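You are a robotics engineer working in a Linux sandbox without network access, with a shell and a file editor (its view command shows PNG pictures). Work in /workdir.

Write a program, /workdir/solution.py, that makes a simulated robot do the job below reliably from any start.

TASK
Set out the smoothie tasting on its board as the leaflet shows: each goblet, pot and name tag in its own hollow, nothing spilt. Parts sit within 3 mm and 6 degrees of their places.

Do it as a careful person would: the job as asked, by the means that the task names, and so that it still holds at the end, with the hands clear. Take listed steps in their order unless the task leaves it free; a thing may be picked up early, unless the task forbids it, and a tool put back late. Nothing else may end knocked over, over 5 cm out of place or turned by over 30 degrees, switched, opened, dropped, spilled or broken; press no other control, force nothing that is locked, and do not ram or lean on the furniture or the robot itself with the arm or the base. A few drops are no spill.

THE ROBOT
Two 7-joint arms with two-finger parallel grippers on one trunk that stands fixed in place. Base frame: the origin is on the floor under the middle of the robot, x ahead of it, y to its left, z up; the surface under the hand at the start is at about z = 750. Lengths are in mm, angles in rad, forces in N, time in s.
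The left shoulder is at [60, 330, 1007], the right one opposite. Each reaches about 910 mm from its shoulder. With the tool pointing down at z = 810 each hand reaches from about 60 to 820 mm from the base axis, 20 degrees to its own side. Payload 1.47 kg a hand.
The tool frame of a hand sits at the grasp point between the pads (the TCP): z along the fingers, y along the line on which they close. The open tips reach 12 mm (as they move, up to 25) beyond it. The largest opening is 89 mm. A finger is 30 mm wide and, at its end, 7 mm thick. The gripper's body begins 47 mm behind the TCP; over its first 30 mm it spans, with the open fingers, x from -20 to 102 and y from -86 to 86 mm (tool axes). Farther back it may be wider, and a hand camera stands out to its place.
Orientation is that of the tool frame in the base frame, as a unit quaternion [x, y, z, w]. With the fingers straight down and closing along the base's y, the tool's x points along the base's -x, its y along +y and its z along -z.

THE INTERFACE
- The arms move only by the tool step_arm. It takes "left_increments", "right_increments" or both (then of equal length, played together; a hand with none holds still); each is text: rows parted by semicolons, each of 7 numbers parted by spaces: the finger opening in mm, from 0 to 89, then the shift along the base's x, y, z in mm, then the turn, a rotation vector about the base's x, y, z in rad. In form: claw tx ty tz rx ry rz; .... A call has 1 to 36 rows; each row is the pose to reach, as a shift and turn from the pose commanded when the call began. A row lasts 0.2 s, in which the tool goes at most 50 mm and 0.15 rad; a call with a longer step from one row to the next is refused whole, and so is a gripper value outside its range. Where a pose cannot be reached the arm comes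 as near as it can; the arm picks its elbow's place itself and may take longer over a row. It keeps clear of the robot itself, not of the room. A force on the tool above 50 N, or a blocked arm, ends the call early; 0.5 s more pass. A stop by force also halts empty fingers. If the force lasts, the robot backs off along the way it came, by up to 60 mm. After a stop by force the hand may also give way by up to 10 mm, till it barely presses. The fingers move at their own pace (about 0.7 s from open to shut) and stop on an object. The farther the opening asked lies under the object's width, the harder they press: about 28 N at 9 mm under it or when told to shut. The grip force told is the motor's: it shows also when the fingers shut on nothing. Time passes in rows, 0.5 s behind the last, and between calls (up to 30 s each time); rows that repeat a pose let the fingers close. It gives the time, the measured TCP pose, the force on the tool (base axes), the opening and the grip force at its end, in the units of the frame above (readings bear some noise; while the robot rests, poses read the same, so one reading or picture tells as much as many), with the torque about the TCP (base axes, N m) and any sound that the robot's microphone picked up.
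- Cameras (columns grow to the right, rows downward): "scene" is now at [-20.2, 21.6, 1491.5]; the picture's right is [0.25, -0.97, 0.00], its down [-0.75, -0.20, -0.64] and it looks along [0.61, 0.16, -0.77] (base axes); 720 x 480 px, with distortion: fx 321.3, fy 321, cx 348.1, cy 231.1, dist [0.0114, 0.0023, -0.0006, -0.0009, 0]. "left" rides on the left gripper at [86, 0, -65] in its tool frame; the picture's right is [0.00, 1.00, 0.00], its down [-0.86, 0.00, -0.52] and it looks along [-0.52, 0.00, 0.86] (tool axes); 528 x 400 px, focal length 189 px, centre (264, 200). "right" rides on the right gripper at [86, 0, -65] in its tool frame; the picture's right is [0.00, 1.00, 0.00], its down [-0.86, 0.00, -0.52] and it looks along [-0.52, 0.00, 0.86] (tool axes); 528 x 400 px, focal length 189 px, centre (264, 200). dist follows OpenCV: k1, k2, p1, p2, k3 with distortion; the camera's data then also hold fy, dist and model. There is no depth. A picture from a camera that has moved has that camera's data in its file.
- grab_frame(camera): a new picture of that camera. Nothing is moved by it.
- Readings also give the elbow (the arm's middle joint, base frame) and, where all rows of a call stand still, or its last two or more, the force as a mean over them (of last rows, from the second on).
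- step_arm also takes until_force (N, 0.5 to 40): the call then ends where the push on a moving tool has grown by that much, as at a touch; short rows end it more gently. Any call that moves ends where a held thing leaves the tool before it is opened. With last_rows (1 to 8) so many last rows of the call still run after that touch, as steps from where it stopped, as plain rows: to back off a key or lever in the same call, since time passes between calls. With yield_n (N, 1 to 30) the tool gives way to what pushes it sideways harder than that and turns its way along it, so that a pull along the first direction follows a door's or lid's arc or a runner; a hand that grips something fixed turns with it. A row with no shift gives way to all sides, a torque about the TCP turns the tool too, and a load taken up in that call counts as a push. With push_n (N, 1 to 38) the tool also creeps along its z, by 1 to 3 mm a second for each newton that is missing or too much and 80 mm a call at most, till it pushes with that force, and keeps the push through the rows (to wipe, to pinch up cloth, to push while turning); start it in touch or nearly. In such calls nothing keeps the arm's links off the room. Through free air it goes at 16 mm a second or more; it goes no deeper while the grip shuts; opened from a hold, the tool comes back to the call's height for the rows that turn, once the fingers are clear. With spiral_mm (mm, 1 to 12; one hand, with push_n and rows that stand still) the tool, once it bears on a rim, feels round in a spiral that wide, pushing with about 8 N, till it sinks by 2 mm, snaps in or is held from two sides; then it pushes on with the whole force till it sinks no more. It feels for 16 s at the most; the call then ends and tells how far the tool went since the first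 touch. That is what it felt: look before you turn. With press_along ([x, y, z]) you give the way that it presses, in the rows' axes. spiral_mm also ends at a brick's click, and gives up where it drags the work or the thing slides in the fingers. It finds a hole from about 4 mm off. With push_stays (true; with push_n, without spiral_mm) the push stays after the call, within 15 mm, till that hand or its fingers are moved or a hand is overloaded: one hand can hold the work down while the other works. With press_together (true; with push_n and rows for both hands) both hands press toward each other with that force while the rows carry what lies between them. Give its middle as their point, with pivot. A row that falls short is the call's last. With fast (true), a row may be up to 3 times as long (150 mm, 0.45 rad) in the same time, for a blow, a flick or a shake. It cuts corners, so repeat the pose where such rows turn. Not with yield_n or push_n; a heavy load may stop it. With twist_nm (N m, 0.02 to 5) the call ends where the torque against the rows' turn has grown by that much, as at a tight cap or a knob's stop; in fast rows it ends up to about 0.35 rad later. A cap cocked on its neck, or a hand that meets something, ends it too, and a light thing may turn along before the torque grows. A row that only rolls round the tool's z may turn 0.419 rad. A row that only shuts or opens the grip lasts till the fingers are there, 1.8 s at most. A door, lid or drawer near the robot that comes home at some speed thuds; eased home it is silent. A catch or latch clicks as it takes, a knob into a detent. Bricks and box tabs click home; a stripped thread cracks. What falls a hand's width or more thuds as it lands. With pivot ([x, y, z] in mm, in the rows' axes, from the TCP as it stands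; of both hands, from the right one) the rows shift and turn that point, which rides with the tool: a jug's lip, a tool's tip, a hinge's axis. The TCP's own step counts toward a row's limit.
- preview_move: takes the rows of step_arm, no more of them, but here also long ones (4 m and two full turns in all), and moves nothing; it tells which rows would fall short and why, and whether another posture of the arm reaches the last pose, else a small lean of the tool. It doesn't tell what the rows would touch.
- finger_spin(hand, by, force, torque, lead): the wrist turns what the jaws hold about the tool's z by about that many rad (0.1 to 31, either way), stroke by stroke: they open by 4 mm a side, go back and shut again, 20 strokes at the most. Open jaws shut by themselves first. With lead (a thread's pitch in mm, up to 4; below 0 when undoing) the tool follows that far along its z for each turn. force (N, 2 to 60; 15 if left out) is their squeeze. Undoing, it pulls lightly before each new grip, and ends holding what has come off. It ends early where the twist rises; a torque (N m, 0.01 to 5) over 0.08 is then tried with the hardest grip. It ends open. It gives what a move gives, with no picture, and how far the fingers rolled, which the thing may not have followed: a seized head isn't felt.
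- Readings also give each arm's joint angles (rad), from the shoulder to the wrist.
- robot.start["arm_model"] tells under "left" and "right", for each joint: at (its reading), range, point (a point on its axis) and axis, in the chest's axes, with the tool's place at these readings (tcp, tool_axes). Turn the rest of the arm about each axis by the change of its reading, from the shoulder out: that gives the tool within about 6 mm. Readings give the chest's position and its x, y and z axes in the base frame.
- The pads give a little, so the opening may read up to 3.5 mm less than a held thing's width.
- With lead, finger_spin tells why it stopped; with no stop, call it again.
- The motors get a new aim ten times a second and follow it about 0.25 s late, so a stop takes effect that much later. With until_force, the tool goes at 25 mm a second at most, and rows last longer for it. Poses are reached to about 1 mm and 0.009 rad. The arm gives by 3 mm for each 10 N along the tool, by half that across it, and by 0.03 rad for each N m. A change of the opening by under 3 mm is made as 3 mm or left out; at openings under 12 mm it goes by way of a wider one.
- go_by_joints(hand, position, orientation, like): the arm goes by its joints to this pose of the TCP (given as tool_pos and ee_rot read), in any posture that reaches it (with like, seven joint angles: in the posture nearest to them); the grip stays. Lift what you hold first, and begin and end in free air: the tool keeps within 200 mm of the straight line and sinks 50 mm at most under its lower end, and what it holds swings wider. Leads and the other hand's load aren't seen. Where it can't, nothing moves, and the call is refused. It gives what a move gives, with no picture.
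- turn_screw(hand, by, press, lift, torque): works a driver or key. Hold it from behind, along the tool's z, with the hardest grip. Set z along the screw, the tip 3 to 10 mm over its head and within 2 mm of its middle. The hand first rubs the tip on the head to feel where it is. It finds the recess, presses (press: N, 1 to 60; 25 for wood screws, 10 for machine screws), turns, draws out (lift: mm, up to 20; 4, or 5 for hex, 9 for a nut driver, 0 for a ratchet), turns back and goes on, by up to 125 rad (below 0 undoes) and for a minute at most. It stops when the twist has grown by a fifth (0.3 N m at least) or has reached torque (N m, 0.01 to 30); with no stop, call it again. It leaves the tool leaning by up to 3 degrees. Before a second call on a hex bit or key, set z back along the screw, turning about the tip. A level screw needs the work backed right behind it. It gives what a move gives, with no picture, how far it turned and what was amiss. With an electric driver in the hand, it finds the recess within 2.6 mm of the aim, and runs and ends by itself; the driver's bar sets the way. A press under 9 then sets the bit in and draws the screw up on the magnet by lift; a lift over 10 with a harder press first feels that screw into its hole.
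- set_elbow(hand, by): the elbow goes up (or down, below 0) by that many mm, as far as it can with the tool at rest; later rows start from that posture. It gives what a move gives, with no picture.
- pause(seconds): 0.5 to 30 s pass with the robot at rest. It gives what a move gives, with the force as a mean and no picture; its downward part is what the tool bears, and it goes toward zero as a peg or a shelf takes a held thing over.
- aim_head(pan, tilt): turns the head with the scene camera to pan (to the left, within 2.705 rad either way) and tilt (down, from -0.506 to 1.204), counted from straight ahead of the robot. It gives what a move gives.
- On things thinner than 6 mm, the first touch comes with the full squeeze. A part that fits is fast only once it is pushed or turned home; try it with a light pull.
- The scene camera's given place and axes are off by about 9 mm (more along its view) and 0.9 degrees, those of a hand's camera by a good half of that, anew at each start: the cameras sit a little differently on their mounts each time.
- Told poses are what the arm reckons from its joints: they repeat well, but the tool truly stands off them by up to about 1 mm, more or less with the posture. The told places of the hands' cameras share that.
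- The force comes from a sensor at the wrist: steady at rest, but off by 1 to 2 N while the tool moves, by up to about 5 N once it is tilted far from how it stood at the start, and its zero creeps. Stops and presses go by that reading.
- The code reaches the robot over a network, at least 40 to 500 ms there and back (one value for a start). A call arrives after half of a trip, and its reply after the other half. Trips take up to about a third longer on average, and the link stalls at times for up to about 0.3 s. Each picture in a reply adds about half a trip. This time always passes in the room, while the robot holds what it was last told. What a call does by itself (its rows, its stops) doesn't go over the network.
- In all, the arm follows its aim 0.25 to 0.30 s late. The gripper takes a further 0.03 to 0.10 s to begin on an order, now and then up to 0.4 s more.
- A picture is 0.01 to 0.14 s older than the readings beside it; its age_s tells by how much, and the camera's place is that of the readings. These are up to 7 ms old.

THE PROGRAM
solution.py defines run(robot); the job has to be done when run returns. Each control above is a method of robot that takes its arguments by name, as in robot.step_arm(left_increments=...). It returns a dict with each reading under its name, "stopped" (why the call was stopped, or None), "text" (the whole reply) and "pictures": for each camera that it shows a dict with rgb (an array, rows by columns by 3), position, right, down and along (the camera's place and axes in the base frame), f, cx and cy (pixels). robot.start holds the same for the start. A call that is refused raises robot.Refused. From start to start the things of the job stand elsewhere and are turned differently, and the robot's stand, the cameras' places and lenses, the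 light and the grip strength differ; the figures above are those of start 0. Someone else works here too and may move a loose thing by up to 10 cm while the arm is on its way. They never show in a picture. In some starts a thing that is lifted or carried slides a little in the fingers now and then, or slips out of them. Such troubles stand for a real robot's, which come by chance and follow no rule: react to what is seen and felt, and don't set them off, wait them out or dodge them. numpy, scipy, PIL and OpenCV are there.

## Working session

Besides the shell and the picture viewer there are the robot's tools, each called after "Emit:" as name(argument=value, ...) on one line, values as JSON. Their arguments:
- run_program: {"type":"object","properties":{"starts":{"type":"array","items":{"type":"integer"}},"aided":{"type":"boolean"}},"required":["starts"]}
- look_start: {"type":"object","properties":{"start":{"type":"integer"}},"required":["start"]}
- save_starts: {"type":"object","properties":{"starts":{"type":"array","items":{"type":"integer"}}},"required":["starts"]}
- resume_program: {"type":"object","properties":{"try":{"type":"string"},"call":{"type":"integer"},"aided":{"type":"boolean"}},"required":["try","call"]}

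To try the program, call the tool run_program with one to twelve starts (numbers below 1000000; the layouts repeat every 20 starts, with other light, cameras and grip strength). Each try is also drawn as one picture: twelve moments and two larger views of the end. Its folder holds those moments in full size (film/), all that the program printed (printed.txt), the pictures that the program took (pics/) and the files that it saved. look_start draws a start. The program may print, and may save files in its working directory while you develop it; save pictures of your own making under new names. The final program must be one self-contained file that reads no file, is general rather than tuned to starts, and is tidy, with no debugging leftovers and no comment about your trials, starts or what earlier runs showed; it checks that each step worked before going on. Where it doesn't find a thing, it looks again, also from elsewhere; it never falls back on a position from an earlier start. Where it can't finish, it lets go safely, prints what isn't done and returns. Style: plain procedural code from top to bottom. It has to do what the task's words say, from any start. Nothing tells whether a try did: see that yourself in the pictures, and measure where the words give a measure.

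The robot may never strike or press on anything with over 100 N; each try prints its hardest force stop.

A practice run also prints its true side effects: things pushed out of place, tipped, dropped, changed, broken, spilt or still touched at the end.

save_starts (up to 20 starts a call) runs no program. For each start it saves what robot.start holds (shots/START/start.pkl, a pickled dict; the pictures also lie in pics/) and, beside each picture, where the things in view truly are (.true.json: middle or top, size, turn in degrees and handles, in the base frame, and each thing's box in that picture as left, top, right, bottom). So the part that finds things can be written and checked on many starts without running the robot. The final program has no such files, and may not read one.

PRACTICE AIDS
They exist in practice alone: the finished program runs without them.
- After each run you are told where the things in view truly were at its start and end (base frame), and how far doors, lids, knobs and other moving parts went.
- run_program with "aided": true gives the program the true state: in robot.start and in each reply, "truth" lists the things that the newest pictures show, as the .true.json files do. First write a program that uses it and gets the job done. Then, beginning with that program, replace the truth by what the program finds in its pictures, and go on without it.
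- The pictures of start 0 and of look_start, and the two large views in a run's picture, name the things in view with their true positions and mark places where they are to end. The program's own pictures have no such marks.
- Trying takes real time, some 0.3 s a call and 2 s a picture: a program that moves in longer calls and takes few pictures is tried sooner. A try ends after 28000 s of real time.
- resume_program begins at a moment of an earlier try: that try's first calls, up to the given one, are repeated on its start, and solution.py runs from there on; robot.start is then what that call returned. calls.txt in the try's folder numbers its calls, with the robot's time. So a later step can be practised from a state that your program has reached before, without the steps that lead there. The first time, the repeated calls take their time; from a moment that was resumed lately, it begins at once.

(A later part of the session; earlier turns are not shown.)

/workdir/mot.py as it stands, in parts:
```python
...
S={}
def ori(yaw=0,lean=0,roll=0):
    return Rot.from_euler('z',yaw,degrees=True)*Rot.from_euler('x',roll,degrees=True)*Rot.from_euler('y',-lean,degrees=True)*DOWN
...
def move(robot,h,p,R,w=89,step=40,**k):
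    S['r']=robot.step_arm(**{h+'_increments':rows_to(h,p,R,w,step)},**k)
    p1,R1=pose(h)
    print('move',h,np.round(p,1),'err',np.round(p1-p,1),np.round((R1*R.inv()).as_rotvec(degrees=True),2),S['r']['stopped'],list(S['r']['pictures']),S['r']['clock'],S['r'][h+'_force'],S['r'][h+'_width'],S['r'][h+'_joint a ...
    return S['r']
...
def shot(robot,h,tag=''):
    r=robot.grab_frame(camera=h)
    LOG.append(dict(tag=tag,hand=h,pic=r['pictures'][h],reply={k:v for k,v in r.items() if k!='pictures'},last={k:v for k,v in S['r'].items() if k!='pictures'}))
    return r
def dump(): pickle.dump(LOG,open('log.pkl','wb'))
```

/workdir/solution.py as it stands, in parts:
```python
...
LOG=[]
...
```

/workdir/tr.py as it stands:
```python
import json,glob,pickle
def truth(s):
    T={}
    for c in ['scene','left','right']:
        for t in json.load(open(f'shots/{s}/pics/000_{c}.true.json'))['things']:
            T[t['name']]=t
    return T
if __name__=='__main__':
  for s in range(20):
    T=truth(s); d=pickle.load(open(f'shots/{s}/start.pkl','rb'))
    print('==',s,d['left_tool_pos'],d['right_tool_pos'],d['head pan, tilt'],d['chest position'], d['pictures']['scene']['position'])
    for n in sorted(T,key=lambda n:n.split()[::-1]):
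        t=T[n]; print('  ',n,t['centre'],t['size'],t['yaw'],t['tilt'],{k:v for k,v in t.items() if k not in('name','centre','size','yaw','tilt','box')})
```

View /workdir/pics/a.png

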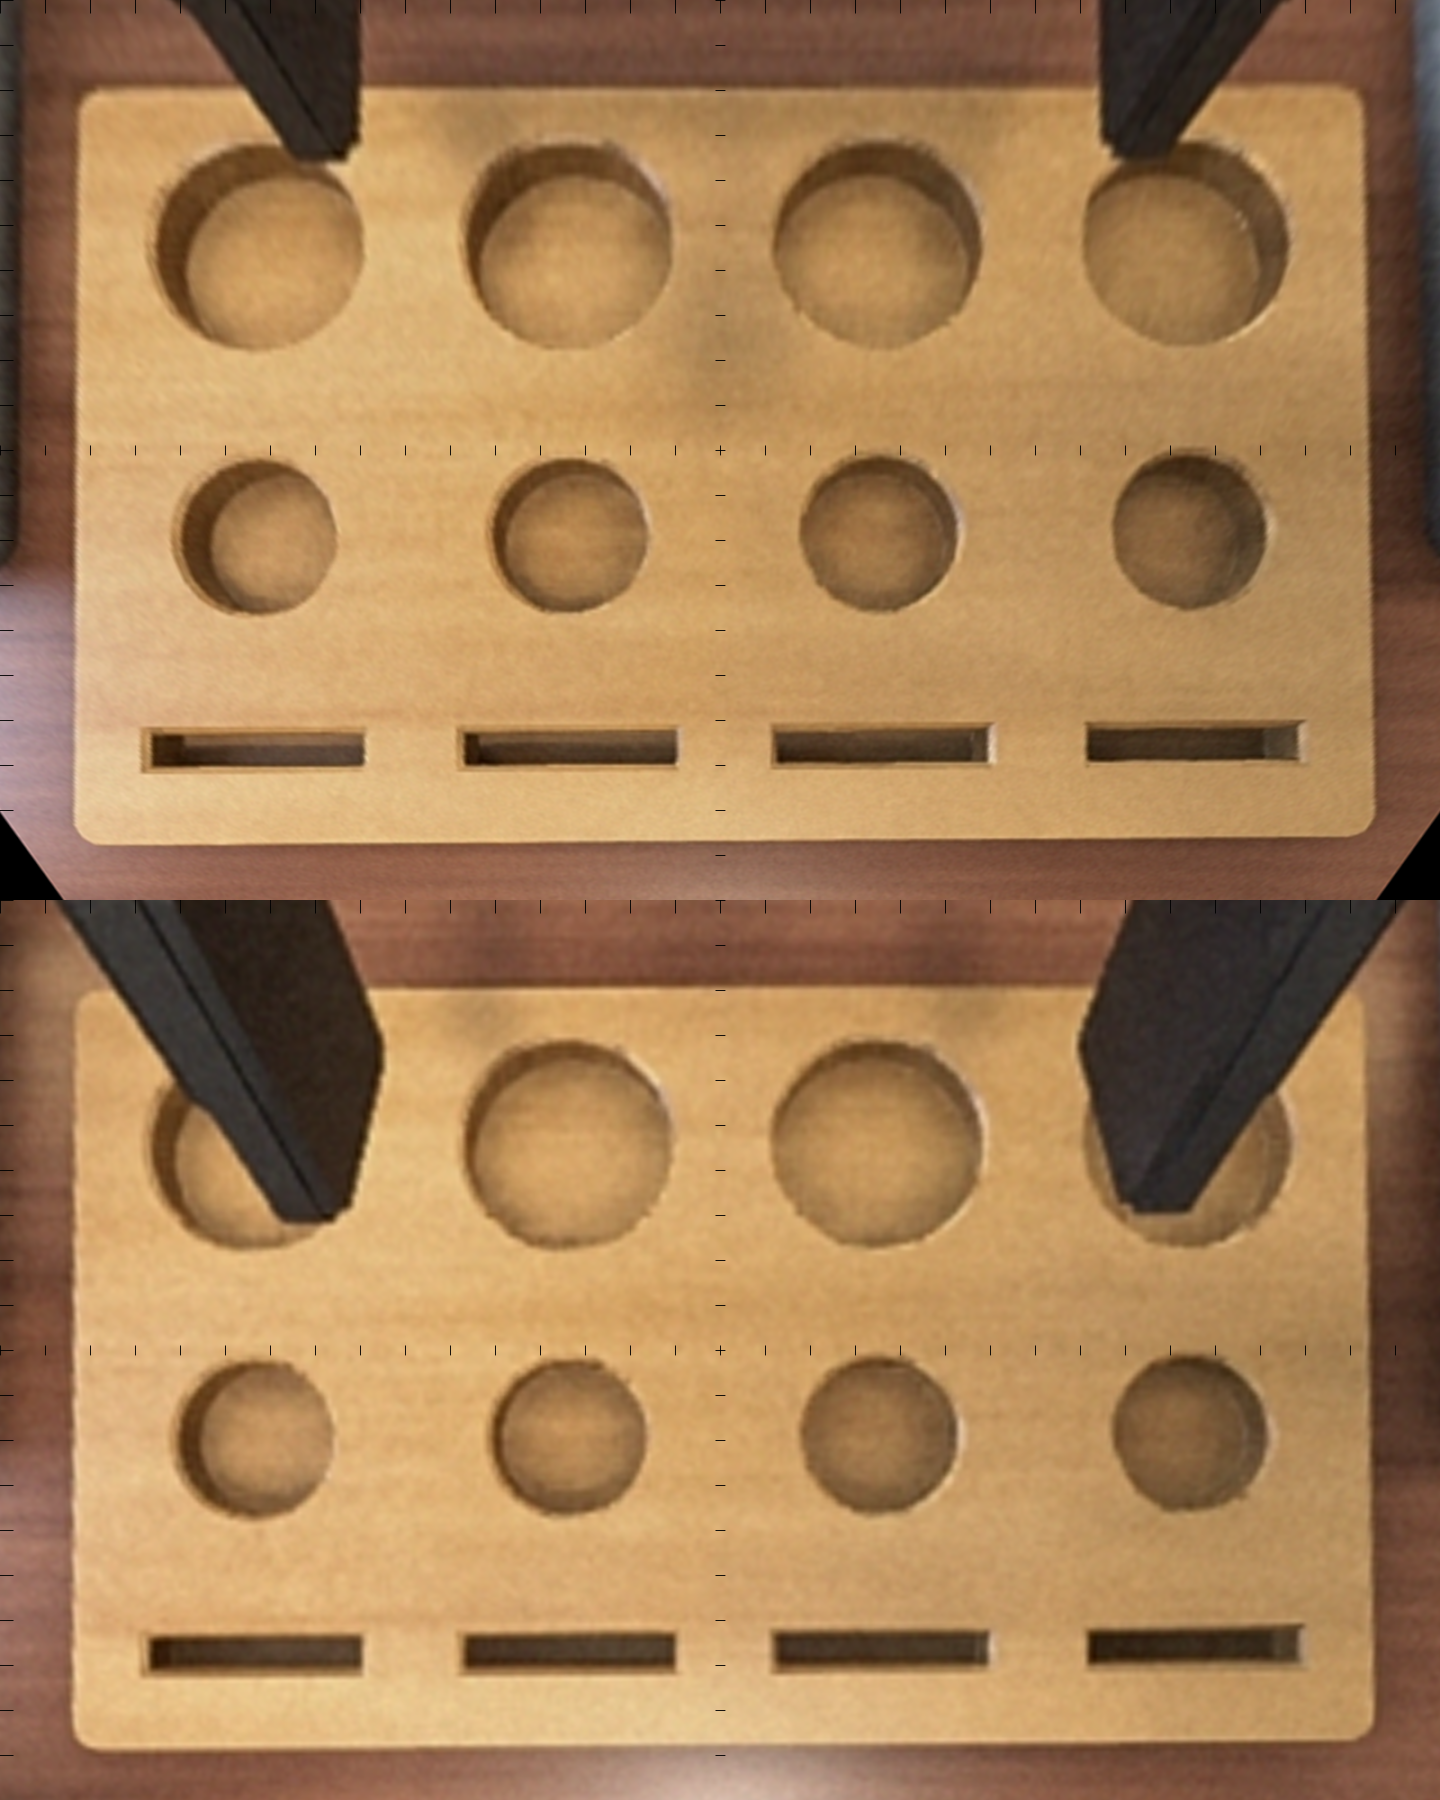

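```bash
cd /workdir; cat mot.py > solution.py; cat >> solution.py <<'E'
def show(robot,h,tag):
    r=S['r'];print(tag,r['clock'],r[h+'_tool_pos'],r[h+'_ee_rot'],r[h+'_force'],r[h+'_width'],r['stopped'])
def cam(robot,h):
    c=shot(robot,h)['pictures'][h]; print('   cam',c['position'],c['right'],c['along'])
def run(robot):
    S['r']=robot.start
    h='left'
    move(robot,h,[400,119,850],ori()); show(robot,h,'a'); cam(robot,h); cam(robot,h)
    for i in range(2):
        S['r']=robot.pause(seconds=0.5); show(robot,h,'p'); cam(robot,h)
    for d in ([.3,0,0],[.3,0,0],[.3,0,0],[-.3,0,0],[-.3,0,0],[0,.3,0],[0,.3,0],[0,-1,0],[0,0,-1],[0,0,-10],[0,0,-10],[0,0,20]):
        S['r']=robot.step_arm(left_increments=';'.join(['89 %f %f %f 0 0 0'%tuple(d)]*2)); show(robot,h,str(d))
    cam(robot,h)
    for w in (89,60,46,20,0):
        move(robot,h,[412,119,810],ori(),w); 
        S['r']=robot.step_arm(left_increments='%d 0 0 0 0 0 0'%w); cam(robot,h)
        S['r']=robot.step_arm(left_increments=';'.join('%d 0 0 %f 0 0 0'%(w,-z) for z in range(1,36)),until_force=3); show(robot,h,'touch %d'%w); print(S['r']['text'][:100])
        S['r']=robot.pause(seconds=0.5); show(robot,h,'p')
    move(robot,h,[412,119,900],ori(),89)
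    print(robot.preview_move(right_increments='89 0 600 -200 0 0 0'))
    print(robot.preview_move(left_increments='89 0 500 0 0 0 0;89 0 500 0 0 0 1.5'))
    dump()
E
```

```text
(no output)
```

Emit:
run_program(starts=[2])

```text
start 2: the program ran to its end; ended at 60 s after 48 calls; force stops 0; side effects: none; picture: runs/004_start2/film.png
truly, at the start (base frame, mm): tasting board middle [396.0, 119.0, 761.0], turned -90.0 degrees; red-stemmed goblet middle [564.0, 444.0, 806.0], turned -90.0 degrees; date pot middle [474.0, -209.0, 769.0], turned -90.0 degrees; date name tag middle [570.0, -116.0, 776.0], turned -90.0 degrees; blue-stemmed goblet middle [449.0, 354.0, 806.0], turned -90.0 degrees; sesame pot middle [602.0, -209.0, 769.0], turned -90.0 degrees; sesame name tag middle [408.0, -116.0, 776.0], turned -90.0 degrees; green-stemmed goblet middle [564.0, 354.0, 806.0], turned -90.0 degrees; mango pot middle [410.0, -209.0, 769.0], turned -90.0 degrees; mango name tag middle [516.0, -116.0, 776.0], turned -90.0 degrees; yellow-stemmed goblet middle [449.0, 444.0, 806.0], turned -90.0 degrees; berry pot middle [538.0, -209.0, 769.0], turned -90.0 degrees; berry name tag middle [462.0, -116.0, 776.0], turned -90.0 degrees; garnish tray middle [506.0, -161.0, 757.0], turned -90.0 degrees; smoothie tasting leaflet middle [756.0, 119.0, 883.0], turned -90.0 degrees; goblet tray middle [506.0, 399.0, 756.0], turned -90.0 degrees
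truly, at the end (base frame, mm): tasting board middle [396.0, 119.0, 761.0], turned -90.0 degrees; red-stemmed goblet middle [564.0, 444.0, 806.0], turned -90.0 degrees; date pot middle [474.0, -209.0, 769.0], turned -90.0 degrees; date name tag middle [570.0, -116.0, 776.0], turned -90.0 degrees; blue-stemmed goblet middle [449.0, 354.0, 806.0], turned -90.0 degrees; sesame pot middle [602.0, -209.0, 769.0], turned -90.0 degrees; sesame name tag middle [408.0, -116.0, 776.0], turned -90.0 degrees; green-stemmed goblet middle [564.0, 354.0, 806.0], turned -90.0 degrees; mango pot middle [410.0, -209.0, 769.0], turned -90.0 degrees; mango name tag middle [516.0, -116.0, 776.0], turned -90.0 degrees; yellow-stemmed goblet middle [449.0, 444.0, 806.0], turned -90.0 degrees; berry pot middle [538.0, -209.0, 769.0], turned -90.0 degrees; berry name tag middle [462.0, -116.0, 776.0], turned -90.0 degrees; garnish tray middle [506.0, -161.0, 757.0], turned -90.0 degrees; goblet tray middle [506.0, 399.0, 756.0], turned -90.0 degrees; smoothie tasting leaflet middle [756.0, 119.0, 883.0], turned -90.0 degrees
[] 36.8 [-0.4, -0.4, -0.1] 45.9 [0.466, 0.082, 0.073, 2.456, -0.012, 0.606, -2.585]
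   cam [325.7 118.  875.2] [-0.0081  1.      0.0024] [ 0.5162  0.0063 -0.8565]
touch 46 41.9 [411.9, 118.9, 796.1] [-0.004, 1.0, 0.0, 0.0] [-0.2, 0.2, 0.0] 45.9 stopped in row 16 (left hand): the force on the tool changed by as much as was asked; the commanded pose now lies on the row's line, as far along as the tool got
clock: 41.9
left_tool_pos: [411.9, 118.9, 796.1]
left_ee_rot: [-0.004, 1.0, 0.0, 0.0]
left_force: [-
p 43.0 [411.9, 118.8, 796.1] [-0.004, 1.0, 0.0, 0.0] [0.0, 0.1, 0.1] 45.9 None
move left [412 119 810] err [ 0.2 -0.2  0.4] [ 0.    0.   -0.11] None [] 44.1 [-0.1, -0.2, 0.0] 20.1 [0.461, 0.08, 0.079, 2.456, -0.012, 0.606, -2.594]
   cam [325.3 118.5 875.1] [6.0e-04 1.0e+00 2.1e-03] [ 0.5163  0.0015 -0.8565]
touch 20 48.9 [412.5, 118.6, 797.9] [0.001, 1.0, 0.0, 0.0] [-0.1, 0.1, 0.4] 20.1 stopped in row 15 (left hand): the force on the tool changed by as much as was asked; the commanded pose now lies on the row's line, as far along as the tool got
clock: 48.9
left_tool_pos: [412.5, 118.6, 797.9]
left_ee_rot: [0.001, 1.0, 0.0, 0.0]
left_force: [-0
p 50.1 [412.4, 118.6, 797.9] [0.001, 1.0, 0.0, 0.0] [-0.3, 0.1, 0.2] 20.1 None
move left [412 119 810] err [-0.2  0.8  0.1] [ 0.11  0.   -0.11] None [] 51.7 [0.0, -0.2, 0.2] 0.0 [0.457, 0.08, 0.08, 2.457, -0.012, 0.606, -2.595]
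   cam [325.4 119.9 875.2] [0.0014 1.     0.0024] [ 0.516   0.0013 -0.8566]
touch 0 56.6 [412.0, 119.3, 796.8] [0.001, 1.0, 0.001, 0.0] [0.1, 0.0, 0.5] 0.0 stopped in row 15 (left hand): the force on the tool changed by as much as was asked; the commanded pose now lies on the row's line, as far along as the tool got
clock: 56.6
left_tool_pos: [412.0, 119.3, 796.8]
left_ee_rot: [0.001, 1.0, 0.001, 0.0]
left_force: [
p 57.8 [412.0, 119.3, 796.8] [0.001, 1.0, 0.001, 0.0] [0.0, -0.5, 0.1] 0.0 None
move left [412 119 900] err [0.  0.1 0.5] [-0.23 -0.11 -0.11] None [] 59.3 [-0.2, 0.1, 0.0] 88.8 [0.449, -0.113, 0.089, 2.368, 0.016, 0.881, -2.618]
{'stopped': None, 'text': 'right hand would fall short: row 1 (row 1: the arm would meet the other arm; short by 281.0 mm and 0.0 rad; no clear posture reaches the last pose from here)', 'right hand would fall short': 'row 1 (row 1: the arm would meet the other arm; short by 281.0 mm and 0.0 rad; no clear posture reaches the last pose from here)', 'pictures': {}}
{'stopped': None, 'text': 'every row is in reach', 'every row is in reach': '', 'pictures': {}}
```

```bash
cd /workdir; cat runs/004*/printed.txt | cut -c1-1500
```

```text
move left [400 119 850] err [0.1 0.1 0.4] [ 0.11  0.   -0.11] None [] 1.6 [-0.3, -0.3, 0.3] 88.8 [0.489, -0.045, 0.066, 2.463, 0.003, 0.726, -2.59]
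a 1.6 [400.1, 119.1, 850.4] [0.001, 1.0, 0.001, 0.0] [-0.3, -0.3, 0.3] 88.8 None
   cam [313. 119. 915.] [3.0e-04 1.0e+00 2.2e-03] [ 0.5167  0.0017 -0.8562]
   cam [312.9 119.  914.9] [4.0e-04 1.0e+00 2.2e-03] [ 0.5166  0.0016 -0.8562]
p 3.3 [399.9, 119.1, 850.1] [0.001, 1.0, 0.0, 0.0] [-0.3, -0.1, 0.0] 88.8 None
   cam [313. 119. 915.] [4.0e-04 1.0e+00 2.3e-03] [ 0.5165  0.0017 -0.8563]
p 4.7 [399.9, 119.1, 850.1] [0.001, 1.0, 0.0, 0.0] [-0.3, -0.1, 0.0] 88.8 None
   cam [313. 119. 915.] [4.0e-04 1.0e+00 2.3e-03] [ 0.5165  0.0017 -0.8563]
[0.3, 0, 0] 6.0 [399.9, 119.1, 850.1] [0.001, 1.0, 0.0, 0.0] [-0.2, -0.5, -0.3] 88.8 None
[0.3, 0, 0] 7.1 [399.9, 119.1, 850.1] [0.001, 1.0, 0.0, 0.0] [-0.4, -0.3, -0.1] 88.8 None
[0.3, 0, 0] 8.2 [400.9, 119.3, 850.1] [0.001, 1.0, 0.0, 0.0] [0.0, 0.1, 0.2] 88.8 None
[-0.3, 0, 0] 9.3 [400.9, 119.3, 850.1] [0.001, 1.0, 0.0, 0.0] [-0.1, -0.2, 0.1] 88.8 None
[-0.3, 0, 0] 10.4 [399.7, 119.1, 850.0] [0.001, 1.0, 0.0, 0.0] [-0.2, -0.2, -0.2] 88.8 None
[0, 0.3, 0] 11.5 [399.8, 119.1, 850.1] [0.001, 1.0, 0.0, 0.0] [-0.1, -0.1, 0.1] 88.8 None
[0, 0.3, 0] 12.6 [399.8, 119.1, 850.1] [0.001, 1.0, 0.0, 0.0] [-0.3, -0.3, 0.1] 88.8 None
[0, -1, 0] 13.6 [399.7, 119.1, 850.0] [0.001, 1.0, 0.0, 0.0] [-0.2, -0.4, -0.1] 88.8 None
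[0, 0, -1] 14.7 [400.1, 118.8, 848.7] [0.001, 1.0, 0.0, 0.0] [0.1, 0.0, 0.4] 88.8 None
[0, 0, -10] 15.8 [399.9, 119.0, 839.1] [0.001, 1.0, 0.001, 0.0] [0.2, 0.0, -0.2] 88.8 None
[0, 0, -10] 16.9 [399.8, 118.1, 828.9] [0.001, 1.0, 0.0, 0.0] [-0.2, 0.2, 0.2] 88.8 None
[0, 0, 20] 18.1 [400.2, 118.4, 849.0] [0.001, 1.0, 0.0, 0.0] [0.4, 0.0, 0.2] 88.8 None
   cam [313.6 118.2 913.9] [3.0e-04 1.0e+00 1.7e-03] [ 0.5166  0.0013 -0.8563]
move left [412 119 810] err [-0.6  0.6 -0.2] [ 0.    0.   -0.11] None [] 19.6 [-0.4, -0.3, 0.0] 88.8 [0.475, 0.08, 0.063, 2.459, -0.01, 0.604, -2.595]
   cam [324.9 119.  875. ] [3.e-04 1.e+00 2.e-03] [ 0.5163  0.0016 -0.8564]
touch 89 26.8 [412.1, 119.1, 785.0] [0.001, 1.0, 0.0, 0.0] [-0.2, 0.1, 0.2] 88.8 stopped in row 27 (left hand): the force on the tool changed by as much as was asked; the commanded pose now lies on the row's line, as far along as the tool got
clock: 26.8
left_tool_pos: [412.1, 119.1, 785.0]
left_ee_rot: [0.001, 1.0, 0.0, 0.0]
left_force: [-0
p 28.0 [412.1, 119.1, 785.1] [0.001, 1.0, 0.0, 0.0] [-0.4, -0.1, 0.3] 88.8 None
move left [412 119 810] err [-0.8  0.5  0.1] [ 0.    0.   -0.11] None [] 29.1 [0.0, 0.1, 0.0] 60.0 [0.469, 0.079, 0.07, 2.461, -0.01, 0.604, -2.595]
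   cam [324.4 119.1 875.2] [5.e-04 1.e+00 2.e-03] [ 0.5163  0.0015 -0.8564]
touch 60 34.5 [411.7, 119.3, 793.7] [0.001, 1.0, 0.0, 0.0] [-0.3, -0.2, 0.6] 60.0 stopped in row 18 (left hand): the force on the tool changed by as much as was asked; the commanded pose now lies on the row's line, as far along as the tool got
clock: 34.5
left_tool_pos: [411.7, 119.3, 793.7]
left_ee_rot: [0.001, 1.0, 0.0, 0.0]
left_force: [-0
p 35.7 [411.8, 119.2, 793.7] [0.001, 1.0, 0.0, 0.0] [0.0, -0.1, 0.3] 60.0 None
move left [412 119 810] err [0.5 0.1 0.4] [0.   0.   0.46] None [] 36.8 [-0.4, -0.4, -0.1] 45.9 [0.466, 0.082, 0.073, 2.456, -0.012, 0.606, -2.585]
   cam [325.7 118.  875.2] [-0.0081  1.      0.0024] [ 0.5162  0.0063 -0.8565]
touch 46 41.9 [411.9, 118.9, 796.1] [-0.004, 1.0, 0.0, 0.0] [-0.2, 0.2, 0.0] 45.9 stopped in row 16 (left hand): the force on the tool changed by as much as was asked; the commanded pose now lies on the row's line, as far along as the tool got
clock: 41.9
left_tool_pos: [411.9, 118.9, 796.1]
left_ee_rot: [-0.004, 1.0, 0.0, 0.0]
left_force: [-
p 43.0 [411.9, 118.8, 796.1] [-0.004, 1.0, 0.0, 0.0] [0.0, 0.1, 0.1] 45.9 None
move left [412 119 810] err [ 0.2 -0.2  0.4] [ 0.    0.   -0.11] None [] 44.1 [-0.1, -0.2, 0.0] 20.1 [0.461, 0.08, 0.079, 2.456, -0.012, 0.606, -2.594]
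   cam [325.3 118.5 875.1] [6.0e-04 1.0e+00 2.1e-03] [ 0.5163  0.0015 -0.8565]
touch 20 48.9 [412.5, 118.6, 797.9] [0.001, 1.0, 0.0, 0.0] [-0.1, 0.1, 0.4] 20.1 stopped in row 15 (left hand): the force on the tool changed by as much as was asked; the commanded pose now lies on the row's line, as far along as the tool got
clock: 48.9
left_tool_pos: [412.5, 118.6, 797.9]
left_ee_rot: [0.001, 1.0, 0.0, 0.0]
left_force: [-0
p 50.1 [412.4, 118.6, 797.9] [0.001, 1.0, 0.0, 0.0] [-0.3, 0.1, 0.2] 20.1 None
move left [412 119 810] err [-0.2  0.8  0.1] [ 0.11  0.   -0.11] None [] 51.7 [0.0, -0.2, 0.2] 0.0 [0.457, 0.08, 0.08, 2.457, -0.012, 0.606, -2.595]
   cam [325.4 119.9 875.2] [0.0014 1.     0.0024] [ 0.516   0.0013 -0.8566]
touch 0 56.6 [412.0, 119.3, 796.8] [0.001, 1.0, 0.001, 0.0] [0.1, 0.0, 0.5] 0.0 stopped in row 15 (left hand): the force on the tool changed by as much as was asked; the commanded pose now lies on the row's line, as far along as the tool got
clock: 56.6
left_tool_pos: [412.0, 119.3, 796.8]
left_ee_rot: [0.001, 1.0, 0.001, 0.0]
left_force: [
p 57.8 [412.0, 119.3, 796.8] [0.001, 1.0, 0.001, 0.0] [0.0, -0.5, 0.1] 0.0 None
move left [412 119 900] err [0.  0.1 0.5] [-0.23 -0.11 -0.11] None [] 59.3 [-0.2, 0.1, 0.0] 88.8 [0.449, -0.113, 0.089, 2.368, 0.016, 0.881, -2.618]
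{'stopped': None, 'text': 'right hand would fall short: row 1 (row 1: the arm would meet the other arm; short by 281.0 mm and 0.0 rad; no clear posture reaches the last pose from here)', 'right hand would fall short': 'row 1 (row 1: the arm would meet the other arm; short by 281.0 mm and 0.0 rad; no clear posture reaches the last pose from here)', 'pictures': {}}
{'stopped': None, 'text': 'every row is in reach', 'every row is in reach': '', 'pictures': {}}
```

```bash
cd /workdir; cat > reach.py <<'E'
from mot import *
from tr import *
SH={'left':np.array([60,330,1007.]),'right':np.array([60,-330,1007.])}
def stretch(h,p,R):
    z=R.as_matrix()[:,2]; v=np.array(p)-246.5*z-SH[h]; a=v@z
    return np.hypot(np.linalg.norm(v-a*z)-76,a)
col={'red':105,'blue':35,'green':-35,'yellow':-105}
nm={'date':'red','sesame':'blue','mango':'green','berry':'yellow'}
for s in (16,6,5,0,4,15,13):
    T=truth(s); b=T['tasting board']['centre']
    print('start',s)
    for n,t in T.items():
        if n.endswith('pot') or n.endswith('tag'):
            c=nm[n.split()[0]]; tg=[b[0]+(-20 if n.endswith('pot') else -67),b[1]+col[c]]
            print('  ',n,[(h,[int(max(stretch(h,[*q,z],ori(0,l)) for q in (tg,t['centre'][:2]) for z in (800,870))) for l in (0,8,16,24)]) for h in SH])
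        if n.endswith('goblet'):
            c=n.split('-')[0]; tg=[b[0]+45,b[1]+col[c]]
            print('  ',n,[int(stretch('left',[*q,z],ori(90))) for q in (tg,t['centre'][:2]) for z in (835,960)])
E
python3 reach.py | cut -c1-110 | head -70
python3 -c "
import pickle,numpy as np
for s in range(0,20,2):
    d=pickle.load(open(f'shots/{s}/start.pkl','rb'))
    for h in ('left','right'):
        c=d['pictures'][h];R=np.array(d['arm_model'][h]['tool_axes'])
        print(s,h,np.round(R@(c['position']-d[h+'_tool_pos']),1),np.round(R@c['right'],4),np.round(R@c['along'],4),c['f'],c['cx'],c['cy'],end=' | ')
    print()
"
```

```text
start 16
   red-stemmed goblet [461, 496, 616, 643]
   date pot [('left', [648, 620, 594, 569]), ('right', [735, 715, 696, 678])]
   date name tag [('left', [678, 646, 617, 590]), ('right', [709, 690, 672, 657])]
   blue-stemmed goblet [466, 501, 482, 517]
   sesame pot [('left', [751, 721, 693, 668]), ('right', [680, 658, 637, 619])]
   sesame name tag [('left', [541, 512, 485, 459]), ('right', [652, 631, 612, 595])]
   green-stemmed goblet [480, 514, 594, 622]
   mango pot [('left', [599, 573, 548, 525]), ('right', [627, 603, 581, 561])]
   mango name tag [('left', [631, 600, 571, 544]), ('right', [616, 585, 555, 535])]
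   yellow-stemmed goblet [502, 535, 509, 541]
   berry pot [('left', [698, 670, 642, 617]), ('right', [599, 566, 534, 506])]
   berry name tag [('left', [585, 555, 527, 501]), ('right', [569, 539, 509, 482])]
start 6
   red-stemmed goblet [463, 499, 602, 630]
   date pot [('left', [679, 652, 627, 604]), ('right', [695, 674, 654, 635])]
   date name tag [('left', [702, 672, 643, 617]), ('right', [668, 648, 629, 612])]
   blue-stemmed goblet [475, 510, 473, 508]
   sesame pot [('left', [779, 750, 723, 698]), ('right', [646, 619, 597, 577])]
   sesame name tag [('left', [570, 543, 517, 493]), ('right', [612, 591, 570, 552])]
   green-stemmed goblet [495, 529, 586, 615]
   mango pot [('left', [632, 607, 584, 562]), ('right', [591, 566, 543, 521])]
   mango name tag [('left', [657, 627, 599, 573]), ('right', [595, 562, 531, 503])]
   yellow-stemmed goblet [523, 554, 493, 526]
   berry pot [('left', [728, 700, 674, 650]), ('right', [585, 551, 518, 488])]
   berry name tag [('left', [613, 584, 557, 532]), ('right', [546, 515, 484, 456])]
start 5
   red-stemmed goblet [483, 517, 585, 614]
   date pot [('left', [747, 723, 700, 679]), ('right', [620, 596, 573, 553])]
   date name tag [('left', [757, 729, 703, 678]), ('right', [613, 579, 546, 527])]
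   blue-stemmed goblet [506, 539, 469, 504]
   sesame pot [('left', [839, 813, 788, 765]), ('right', [629, 594, 560, 529])]
   sesame name tag [('left', [636, 611, 588, 566]), ('right', [538, 514, 491, 470])]
   green-stemmed goblet [537, 568, 583, 611]
   mango pot [('left', [705, 682, 661, 641]), ('right', [526, 499, 472, 448])]
   mango name tag [('left', [715, 688, 662, 639]), ('right', [562, 528, 495, 465])]
   yellow-stemmed goblet [573, 602, 472, 507]
   berry pot [('left', [792, 767, 743, 720]), ('right', [566, 531, 497, 466])]
   berry name tag [('left', [675, 649, 624, 601]), ('right', [511, 477, 444, 414])]
start 0
   red-stemmed goblet [411, 451, 568, 598]
   date pot [('left', [609, 583, 557, 534]), ('right', [707, 688, 671, 655])]
   date name tag [('left', [634, 604, 575, 548]), ('right', [683, 666, 650, 636])]
   blue-stemmed goblet [417, 456, 433, 471]
   sesame pot [('left', [710, 681, 653, 628]), ('right', [650, 630, 611, 593])]
   sesame name tag [('left', [502, 474, 447, 423]), ('right', [624, 605, 588, 572])]
   green-stemmed goblet [433, 471, 544, 575]
   mango pot [('left', [563, 538, 514, 492]), ('right', [595, 573, 552, 533])]
   mango name tag [('left', [589, 559, 530, 504]), ('right', [573, 547, 528, 510])]
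   yellow-stemmed goblet [457, 493, 462, 498]
   berry pot [('left', [658, 631, 604, 580]), ('right', [553, 520, 496, 476])]
   berry name tag [('left', [544, 515, 488, 462]), ('right', [527, 497, 469, 450])]
start 4
   red-stemmed goblet [453, 489, 533, 564]
   date pot [('left', [752, 730, 709, 690]), ('right', [550, 527, 504, 484])]
   date name tag [('left', [750, 724, 700, 677]), ('right', [555, 520, 487, 459])]
   blue-stemmed goblet [484, 518, 425, 463]
   sesame pot [('left', [836, 812, 788, 767]), ('right', [576, 541, 507, 476])]
   sesame name tag [('left', [639, 617, 596, 577]), ('right', [469, 445, 422, 401])]
   green-stemmed goblet [521, 553, 537, 568]
   mango pot [('left', [713, 693, 675, 658]), ('right', [458, 430, 403, 378])]
   mango name tag [('left', [711, 686, 663, 641]), ('right', [503, 468, 435, 404])]
   yellow-stemmed goblet [564, 594, 419, 458]
   berry pot [('left', [793, 769, 747, 727]), ('right', [514, 478, 444, 412])]
   berry name tag [('left', [674, 650, 628, 608]), ('right', [452, 417, 383, 352])]
start 15
   red-stemmed goblet [306, 358, 459, 495]
   date pot [('left', [575, 552, 531, 511]), ('right', [608, 592, 578, 565])]
   date name tag [('left', [580, 552, 525, 501]), ('right', [588, 575, 563, 552])]
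   blue-stemmed goblet [323, 372, 327, 376]
0 left [ 85.7  -0.4 -64.8] [-1.e-04  1.e+00  1.e-03] [-0.5187 -0.0009  0.8551] 188.8 264.0 200.0 | 0 right [ 86.6   0.2 -64.2] [2.e-04 1.e+00 1.e-03] [-5.187e-01 -8.000e-04  8.550e-01] 188.8 264.0 200.0 | 
2 left [ 86.9  -0.3 -65.2] [ 5.0e-04  1.0e+00 -1.2e-03] [-0.5162  0.0012  0.8565] 188.8 264.0 200.0 | 2 right [ 86.1   0.5 -64.1] [ 8.0e-04  1.0e+00 -1.6e-03] [-0.5165  0.0018  0.8563] 188.8 264.0 200.0 | 
4 left [ 86.1   0.6 -65.1] [-5.e-04  1.e+00 -3.e-04] [-0.5163 -0.      0.8564] 188.8 264.0 200.0 | 4 right [ 86.2  -0.3 -64.4] [-7.e-04  1.e+00 -2.e-04] [-5.166e-01 -2.000e-04  8.562e-01] 188.8 264.0 200.0 | 
6 left [ 85.7  -0.1 -64.9] [1.3e-03 1.0e+00 7.0e-04] [-0.5195  0.      0.8544] 188.8 264.0 200.0 | 6 right [ 86.9  -0.3 -64.3] [1.e-03 1.e+00 8.e-04] [-5.199e-01 -1.000e-04  8.543e-01] 188.8 264.0 200.0 | 
8 left [ 86.6  -0.  -65.2] [-2.4e-03  1.0e+00  9.0e-04] [-0.5163 -0.0019  0.8564] 188.8 264.0 200.0 | 8 right [ 86.1   0.5 -64.3] [-2.3e-03  1.0e+00  7.0e-04] [-0.5159 -0.0018  0.8566] 188.8 264.0 200.0 | 
10 left [ 86.2   0.4 -65. ] [1.0e-04 1.0e+00 1.5e-03] [-0.5173 -0.0012  0.8559] 188.8 264.0 200.0 | 10 right [ 86.3  -0.4 -64.4] [-3.0e-04  1.0e+00  1.7e-03] [-0.5172 -0.0017  0.8559] 188.8 264.0 200.0 | 
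12 left [ 86.2  -0.  -65.1] [7.e-04 1.e+00 6.e-04] [-5.172e-01 -2.000e-04  8.559e-01] 188.8 264.0 200.0 | 12 right [ 86.7   0.3 -64.3] [4.e-04 1.e+00 5.e-04] [-5.17e-01 -2.00e-04  8.56e-01] 188.8 264.0 200.0 | 
14 left [ 86.5  -0.5 -65.2] [2.e-03 1.e+00 1.e-04] [-0.5167  0.001   0.8562] 188.8 264.0 200.0 | 14 right [ 86.5   0.8 -64.3] [ 1.9e-03  1.0e+00 -2.0e-04] [-0.5169  0.0013  0.856 ] 188.8 264.0 200.0 | 
16 left [ 86.3   0.  -64.8] [5.e-04 1.e+00 1.e-04] [-5.169e-01  2.000e-04  8.560e-01] 188.8 264.0 200.0 | 16 right [ 85.9  -0.  -64.4] [ 6.e-04  1.e+00 -0.e+00] [-5.170e-01  3.000e-04  8.561e-01] 188.8 264.0 200.0 | 
18 left [ 85.8   0.3 -64.8] [ 4.e-04  1.e+00 -5.e-04] [-5.175e-01  6.000e-04  8.557e-01] 188.8 264.0 200.0 | 18 right [ 86.3  -0.4 -64.3] [ 5.e-04  1.e+00 -4.e-04] [-5.175e-01  6.000e-04  8.557e-01] 188.8 264.0 200.0 | 
```

```bash
cd /workdir; cat > aided.py <<'E'
import numpy as np, pickle, time
from scipy.spatial.transform import Rotation as Rot
DOWN=Rot.from_quat([0,1,0,0])
S={}; CMD={}; W={'left':89,'right':89}; LOG=[]; T={}
SH={'left':np.array([60,330,1007.]),'right':np.array([60,-330,1007.])}
def ori(yaw=0,lean=0):
    return Rot.from_euler('z',yaw,degrees=True)*Rot.from_euler('y',-lean,degrees=True)*DOWN
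def pose(h): return np.array(S['r'][h+'_tool_pos']),Rot.from_quat(S['r'][h+'_ee_rot'])
def tips(w):
    return 12+np.sqrt(55**2-(35.465-(88.9-w)/2)**2)-42.04
def stretch(h,p,R):
    z=R.as_matrix()[:,2]; v=np.array(p)-246.5*z-SH[h]; a=v@z
    return np.hypot(np.linalg.norm(v-a*z)-76,a)
def note(r,what):
    for t in r.get('truth',[]):
        o=T.get(t['name'])
        if o and t['name']!=S.get('held') and (np.abs(np.subtract(o['centre'],t['centre'])).max()>1 or abs(o['tilt']-t['tilt'])>2 or abs(o['yaw']-t['yaw'])>3):
            print('   !! MOVED',t['name'],o['centre'],o['yaw'],'->',t['centre'],t['yaw'],t['tilt'],'during',what,'call',S['n'])
        T[t['name']]=t
def call(robot,f,what='',**k):
    S['n']+=1
    r=getattr(robot,f)(**k)
    if 'clock' in r: S['r']=r
    note(r,what or f)
    return r
def play(robot,h,poses,**k):
    p0,R0=CMD[h]
    rows=';'.join(' '.join('%.4f'%v for v in [W[h],*(p-p0),*(R*R0.inv()).as_rotvec()]) for p,R in poses)
    r=call(robot,'step_arm',**{h+'_increments':rows},**k)
    CMD[h]=poses[-1]
    if r['stopped'] or np.linalg.norm(pose(h)[0]-poses[-1][0])>3:
        if not k: print('   STOP',r['stopped'],pose(h)[0],poses[-1][0],r[h+'_joint angles'])
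        CMD[h]=(pose(h)[0],poses[-1][1])
    if S.get('held') in [t['name'] for t in r['truth']]:
        t=T[S['held']]; print('      held',S['n'],r['clock'],np.round(t['centre']-pose(h)[0],1),t['yaw'],t['tilt'],r[h+'_width'],r[h+'_grip_force'],r[h+'_force'],r['stopped'] or '',[l for l in r['text'].split('\n') if 'sound' in l or 'hear' in l])
    return r
def move(robot,h,p,R=None,v=250):
    p0,R0=CMD[h]; R=R0 if R is None else R; p=np.array(p,float)
    a=(R*R0.inv()).as_rotvec()
    n=int(max(2,np.ceil(1.6*np.linalg.norm(p-p0)/(v*.2)),np.ceil(1.6*np.linalg.norm(a)/.145)))
    ps=[(p0+(p-p0)*s,Rot.from_rotvec(a*s)*R0) for s in (1-np.cos(np.pi*np.arange(1,n+1)/n))/2]
    for i in range(0,n,36): r=play(robot,h,ps[i:i+36])
    return r
def fine(robot,h,p):
    move(robot,h,p)
def grip(robot,h,w):
    W[h]=w; return play(robot,h,[CMD[h]]*2)
def shot(robot,h,tag=''):
    r=call(robot,'grab_frame',tag,camera=h)
    LOG.append(dict(tag=tag,hand=h,n=S['n'],held=S.get('held'),pic=r['pictures'][h],truth=dict(T),seen=[t['name'] for t in r['truth']],last={k:v for k,v in S['r'].items() if k not in('pictures','truth','text')}))
    if S.get('held') in LOG[-1]['seen']:
        t=T[S['held']]; print('      seen',tag,np.round(t['centre']-pose(h)[0],1),t['yaw'],t['tilt'])
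def park(robot,h):
    s=1 if h=='left' else -1
    p=CMD[h][0]
    move(robot,h,[p[0],p[1],max(p[2],900)])
    move(robot,h,[min(p[0],450),p[1],1000])
    move(robot,h,[300,s*430,1000],ori(s*50))
COL={'red':105,'blue':35,'green':-35,'yellow':-105}
NM={'red':'date','blue':'sesame','green':'mango','yellow':'berry'}
def hollow(row,c):
    b=T['tasting board']; a=np.radians(b['yaw']+90)
    return np.array(b['centre'][:2])+np.array([[np.cos(a),-np.sin(a)],[np.sin(a),np.cos(a)]])@[row,COL[c]],b['yaw']+90
def run(robot):
    try: job(robot)
    finally: pickle.dump(LOG,open('log.pkl','wb'))
def job(robot):
    S['r']=robot.start; S['n']=0; note(robot.start,'start')
    for h in SH: CMD[h]=pose(h)
    for h,s in (('right',-1),('left',1)):
        p=np.array([300,s*430,1000.]);R=ori(s*50)
        r=call(robot,'go_by_joints',hand=h,position=list(p),orientation=list(R.as_quat()),like=[-0.39,-0.6,0,2.5,0,1.25,-2.66])
        print(h,r['stopped'],r[h+'_tool_pos'],r[h+'_joint angles'],r['clock']); CMD[h]=(p,R)
    r=call(robot,'grab_frame',camera='scene');LOG.append(dict(tag='scene',hand='scene',pic=r['pictures']['scene'],truth=dict(T)))
    for h,s in (('right',-1),('left',1)):
        b=np.array(T['tasting board']['centre'][:2])
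        y0=min(b[1],60) if h=='right' else b[1]
        move(robot,h,[b[0]+30,y0,950],ori(0)); shot(robot,h,'cal')
        move(robot,h,[b[0]+30,y0,860],ori(0)); shot(robot,h,'cal')
        move(robot,h,[b[0]-30,y0,880],ori(0,-20)); shot(robot,h,'cal')
        move(robot,h,[b[0],y0,920],ori(s*45)); shot(robot,h,'cal')
        move(robot,h,[b[0],y0,900],ori(s*90)); shot(robot,h,'cal')
        move(robot,h,[b[0]-20,y0,900],ori(s*135)); shot(robot,h,'cal')
        move(robot,h,[b[0],y0,950],ori(s*50))
        if h=='right':
            g=np.array(T['date pot']['centre'][:2]); move(robot,h,[g[0],g[1]+45,930],ori(0)); shot(robot,h,'survey')
            park(robot,h)
    g=np.array(T['blue-stemmed goblet']['centre'][:2]); move(robot,'left',[g[0]+50,g[1]+30,980],ori(90)); shot(robot,'left','survey')
    cur='left'
    for kind,row,wd,height,above in (('goblet',45.5,51,105,-25),('pot',-19.5,42,30,6),('tag',-67.3,46,44,3)):
        for c in COL:
            name={'goblet':c+'-stemmed goblet','pot':NM[c]+' pot','tag':NM[c]+' name tag'}[kind]
            tg,byaw=hollow(row,c); src=np.array(T[name]['centre'][:2])
            h,yaw,lean='left',90,0
            if kind!='goblet':
                yaw=0
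                opts=[(l+(3 if hh=='left' else 0)+max(0,max(stretch(hh,[*q,z],ori(0,l)) for q in (tg,src) for z in (800,860))-632)*5,hh,l) for hh in SH for l in (0,5,10,15,20)]
                _,h,lean=min(opts)
            if h!=cur: park(robot,cur); cur=h
            print('==',name,h,lean,S['r']['clock'],'call',S['n'])
            R=ori(yaw,lean); ax=R.as_matrix()[:,2]
            safe=955 if kind=='goblet' else 930
            W[h]=wd+20
            move(robot,h,[*CMD[h][0][:2],max(CMD[h][0][2],910)])
            for k in range(3):
                t=T[name]; src=np.array(t['centre'][:2]); top=t['foot_top_z'][1]
                if k==0: move(robot,h,[*src,910],R)
                move(robot,h,[*src,top+tips(W[h])+22],R); shot(robot,h,'pre '+name)
                if np.linalg.norm(T[name]['centre'][:2]-src)<2: break
            g=np.array([*src,top+above]); 
            if kind!='goblet': g=np.array([*src,top-6])-ax*(6+above)
            move(robot,h,g,v=120)
            S['held']=name
            r=grip(robot,h,wd-10); print('   grip',r[h+'_width'],r[h+'_grip_force'],r[h+'_force'],r[h+'_joint angles']); shot(robot,h,'grip '+name)
            off=g-[*src,t['foot_top_z'][0]]
            carry={'goblet':872,'pot':818,'tag':818}[kind]
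            move(robot,h,g+[0,0,20],v=80); shot(robot,h,'lift '+name)
            move(robot,h,np.array([*src,carry])+off,v=150)
            if kind!='goblet':
                move(robot,h,np.array([min(src[0],tg[0]),src[1],carry])+off,v=200)
            tg,byaw=hollow(row,c)
            move(robot,h,np.array([*tg,carry])+off,ori(yaw+byaw,lean),v=200)
            move(robot,h,np.array([*tg,783])+off,v=150); shot(robot,h,'over '+name)
            tg,byaw=hollow(row,c)
            if abs(T[name]['foot_top_z'][0]-783)>25 or S['r'][h+'_width']<wd-7:
                print('   LOST',T[name]); S['held']=None; grip(robot,h,89); move(robot,h,CMD[h][0]+[0,0,120]); call(robot,'grab_frame',camera='scene'); print(T[name]); continue
            d=tg-T[name]['centre'][:2]
            if np.abs(d).max()>1.2: move(robot,h,CMD[h][0]+[*d,0]); print('   corr',d)
            p=CMD[h][0]
            r=play(robot,h,[(p-[0,0,z],CMD[h][1]) for z in np.arange(2,36,2)],until_force=5)
            print('   down to foot z',pose(h)[0][2]-off[2],T[name],r[h+'_force'],r[h+'_joint angles'])
            if pose(h)[0][2]-off[2]>769:
                r=play(robot,h,[CMD[h]]*2,push_n=6,spiral_mm=4,press_along=[0,0,-1]); CMD[h]=(pose(h)[0],CMD[h][1])
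                print('   spiral',r['stopped'],r['text'].split('chest')[0][-200:],pose(h)[0][2]-off[2])
            shot(robot,h,'down '+name)
            grip(robot,h,wd+10)
            t=T[name]; S['held']=None
            move(robot,h,CMD[h][0]+[0,0,t['foot_top_z'][1]+45-CMD[h][0][2]],v=150); shot(robot,h,'post '+name)
            print('   placed',np.round(T[name]['centre'][:2]-tg,1),T[name])
    move(robot,cur,[*CMD[cur][0][:2],950]); shot(robot,cur,'end')
    park(robot,cur)
E
cp aided.py solution.py
```

```text
(no output)
```

Emit:
run_program(starts=[2], aided=true)

```text
start 2: the program ran to its end; ended at 453 s after 275 calls; force stops 0; side effects: spilled 72 ml or g; something was spilt; picture: runs/005_start2/film.png
truly, at the start (base frame, mm): tasting board middle [396.0, 119.0, 761.0], turned -90.0 degrees; red-stemmed goblet middle [564.0, 444.0, 806.0], turned -90.0 degrees; date pot middle [474.0, -209.0, 769.0], turned -90.0 degrees; date name tag middle [570.0, -116.0, 776.0], turned -90.0 degrees; blue-stemmed goblet middle [449.0, 354.0, 806.0], turned -90.0 degrees; sesame pot middle [602.0, -209.0, 769.0], turned -90.0 degrees; sesame name tag middle [408.0, -116.0, 776.0], turned -90.0 degrees; green-stemmed goblet middle [564.0, 354.0, 806.0], turned -90.0 degrees; mango pot middle [410.0, -209.0, 769.0], turned -90.0 degrees; mango name tag middle [516.0, -116.0, 776.0], turned -90.0 degrees; yellow-stemmed goblet middle [449.0, 444.0, 806.0], turned -90.0 degrees; berry pot middle [538.0, -209.0, 769.0], turned -90.0 degrees; berry name tag middle [462.0, -116.0, 776.0], turned -90.0 degrees; garnish tray middle [506.0, -161.0, 757.0], turned -90.0 degrees; smoothie tasting leaflet middle [756.0, 119.0, 883.0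], turned -90.0 degrees; goblet tray middle [506.0, 399.0, 756.0], turned -90.0 degrees
truly, at the end (base frame, mm): tasting board middle [394.0, 117.0, 761.0], turned -90.0 degrees; red-stemmed goblet middle [443.0, 223.0, 815.0], turned -80.0 degrees; date pot middle [377.0, 221.0, 784.0], turned -89.0 degrees; date name tag middle [330.0, 221.0, 785.0], turned -90.0 degrees; blue-stemmed goblet middle [468.0, 354.0, 806.0], turned -94.0 degrees; sesame pot middle [376.0, 152.0, 778.0], turned -89.0 degrees; sesame name tag middle [334.0, 158.0, 776.0], turned -80.0 degrees; green-stemmed goblet middle [451.0, 26.0, 791.0], turned -144.0 degrees; mango pot middle [378.0, 81.0, 778.0], turned -75.0 degrees; mango name tag middle [342.0, 89.0, 787.0], turned -90.0 degrees; yellow-stemmed goblet middle [289.0, 168.0, 783.0], turned 27.0 degrees; berry pot middle [378.0, 11.0, 778.0], turned -82.0 degrees; berry name tag middle [331.0, 11.0, 785.0], turned -88.0 degrees; goblet tray middle [506.0, 399.0, 756.0], turned -90.0 degrees; garnish tray middle [506.0, -160.0, 757.0], turned -90.0 degrees
p_arm call 248
      held 248 409.0 [ 11.8   1.4 -28.3] -90.0 56 56.1 0.0 [0.1, -0.2, -0.3]  []
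   placed [16.3  7. ] {'name': 'mango name tag', 'centre': [343.0, 89.0, 787.0], 'size': [46.0, 6.0, 44.0], 'yaw': -90.0, 'tilt': 56, 'foot_top_z': [772.0, 803.0]}
== berry name tag right 0 410.1 call 250
   STOP None [ 461.1 -114.8  836.3] [ 462.         -115.          839.44009474] [-0.459, 0.213, 0.942, 2.311, -0.218, 0.674, -2.623]
      held 256 418.2 [ -0.2   1.4 -26. ] -90.0 0 46.8 18.6 [0.2, 0.1, 0.9]  []
   grip 46.8 18.6 [0.2, 0.1, 0.9] [-0.382, 0.314, 0.85, 2.321, -0.36, 0.597, -2.527]
      seen grip berry name tag [ -0.2   1.4 -26. ] -90.0 0
      held 258 419.5 [ -0.7   1.1 -25.6] -90.0 0 46.8 18.6 [0.5, 0.1, -0.5]  []
      seen lift berry name tag [  0.3   1.1 -25.6] -90.0 0
      held 260 421.1 [ -0.3   1.4 -26. ] -90.0 0 46.8 18.7 [0.3, -0.1, -0.2]  []
      held 261 423.0 [ -0.3   0.8 -26.4] -90.0 0 46.8 18.9 [0.1, -0.1, -0.1]  []
      held 262 424.9 [ -0.6   1.2 -26.3] -90.0 0 46.8 18.7 [0.1, 0.4, -0.7]  []
      held 263 425.9 [  0.1   1.2 -25.6] -90.0 1 46.8 18.9 [0.0, 0.1, -0.2]  []
      seen over berry name tag [  0.1   1.2 -25.6] -90.0 1
      held 265 428.3 [ -0.3   1.4 -25.9] -90.0 2 46.8 18.2 [0.1, 0.0, 0.5] stopped in row 7 (right hand): the force on the tool changed by as much as was asked; the commanded pose now lies on the row's line, as far along as the tool got []
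   down to foot z 773.9 {'name': 'berry name tag', 'centre': [327.0, 13.0, 795.0], 'size': [46.0, 6.0, 44.0], 'yaw': -90.0, 'tilt': 2, 'foot_top_z': [773.0, 817.0]} [0.1, 0.0, 0.5] [-0.225, 0.222, 1.115, 2.405, -0.323, 0.609, -2.126]
      held 266 442.6 [ -0.2   0.7 -23.7] -88.0 3 45.9 17.9 [1.1, -0.2, 0.8] stopped in row 2 (right hand): it sank and bears again, or is held from two sides; the commanded pose is now the measured one []
   spiral stopped in row 2 (right hand): it sank and bears again, or is held from two sides; the commanded pose is now the measured one  1.035, 2.4, -0.405, 0.595, -2.026]
right_elbow: [166.0, -301.1, 1283.9]
right joints allow a turn about the tool's z of: [5.236, -1.396]
the right tool went since the first touch: [2.7, -1.5, -11.1]
 762.7
      seen down berry name tag [ -0.2   0.7 -23.7] -88.0 3
      held 268 444.1 [  0.9   0.7 -24.7] -88.0 0 56.1 0.0 [0.3, 0.2, -0.1]  []
   placed [ 4.3 -1. ] {'name': 'berry name tag', 'centre': [331.0, 11.0, 785.0], 'size': [46.0, 6.0, 44.0], 'yaw': -88.0, 'tilt': 0, 'foot_top_z': [763.0, 807.0]}
```

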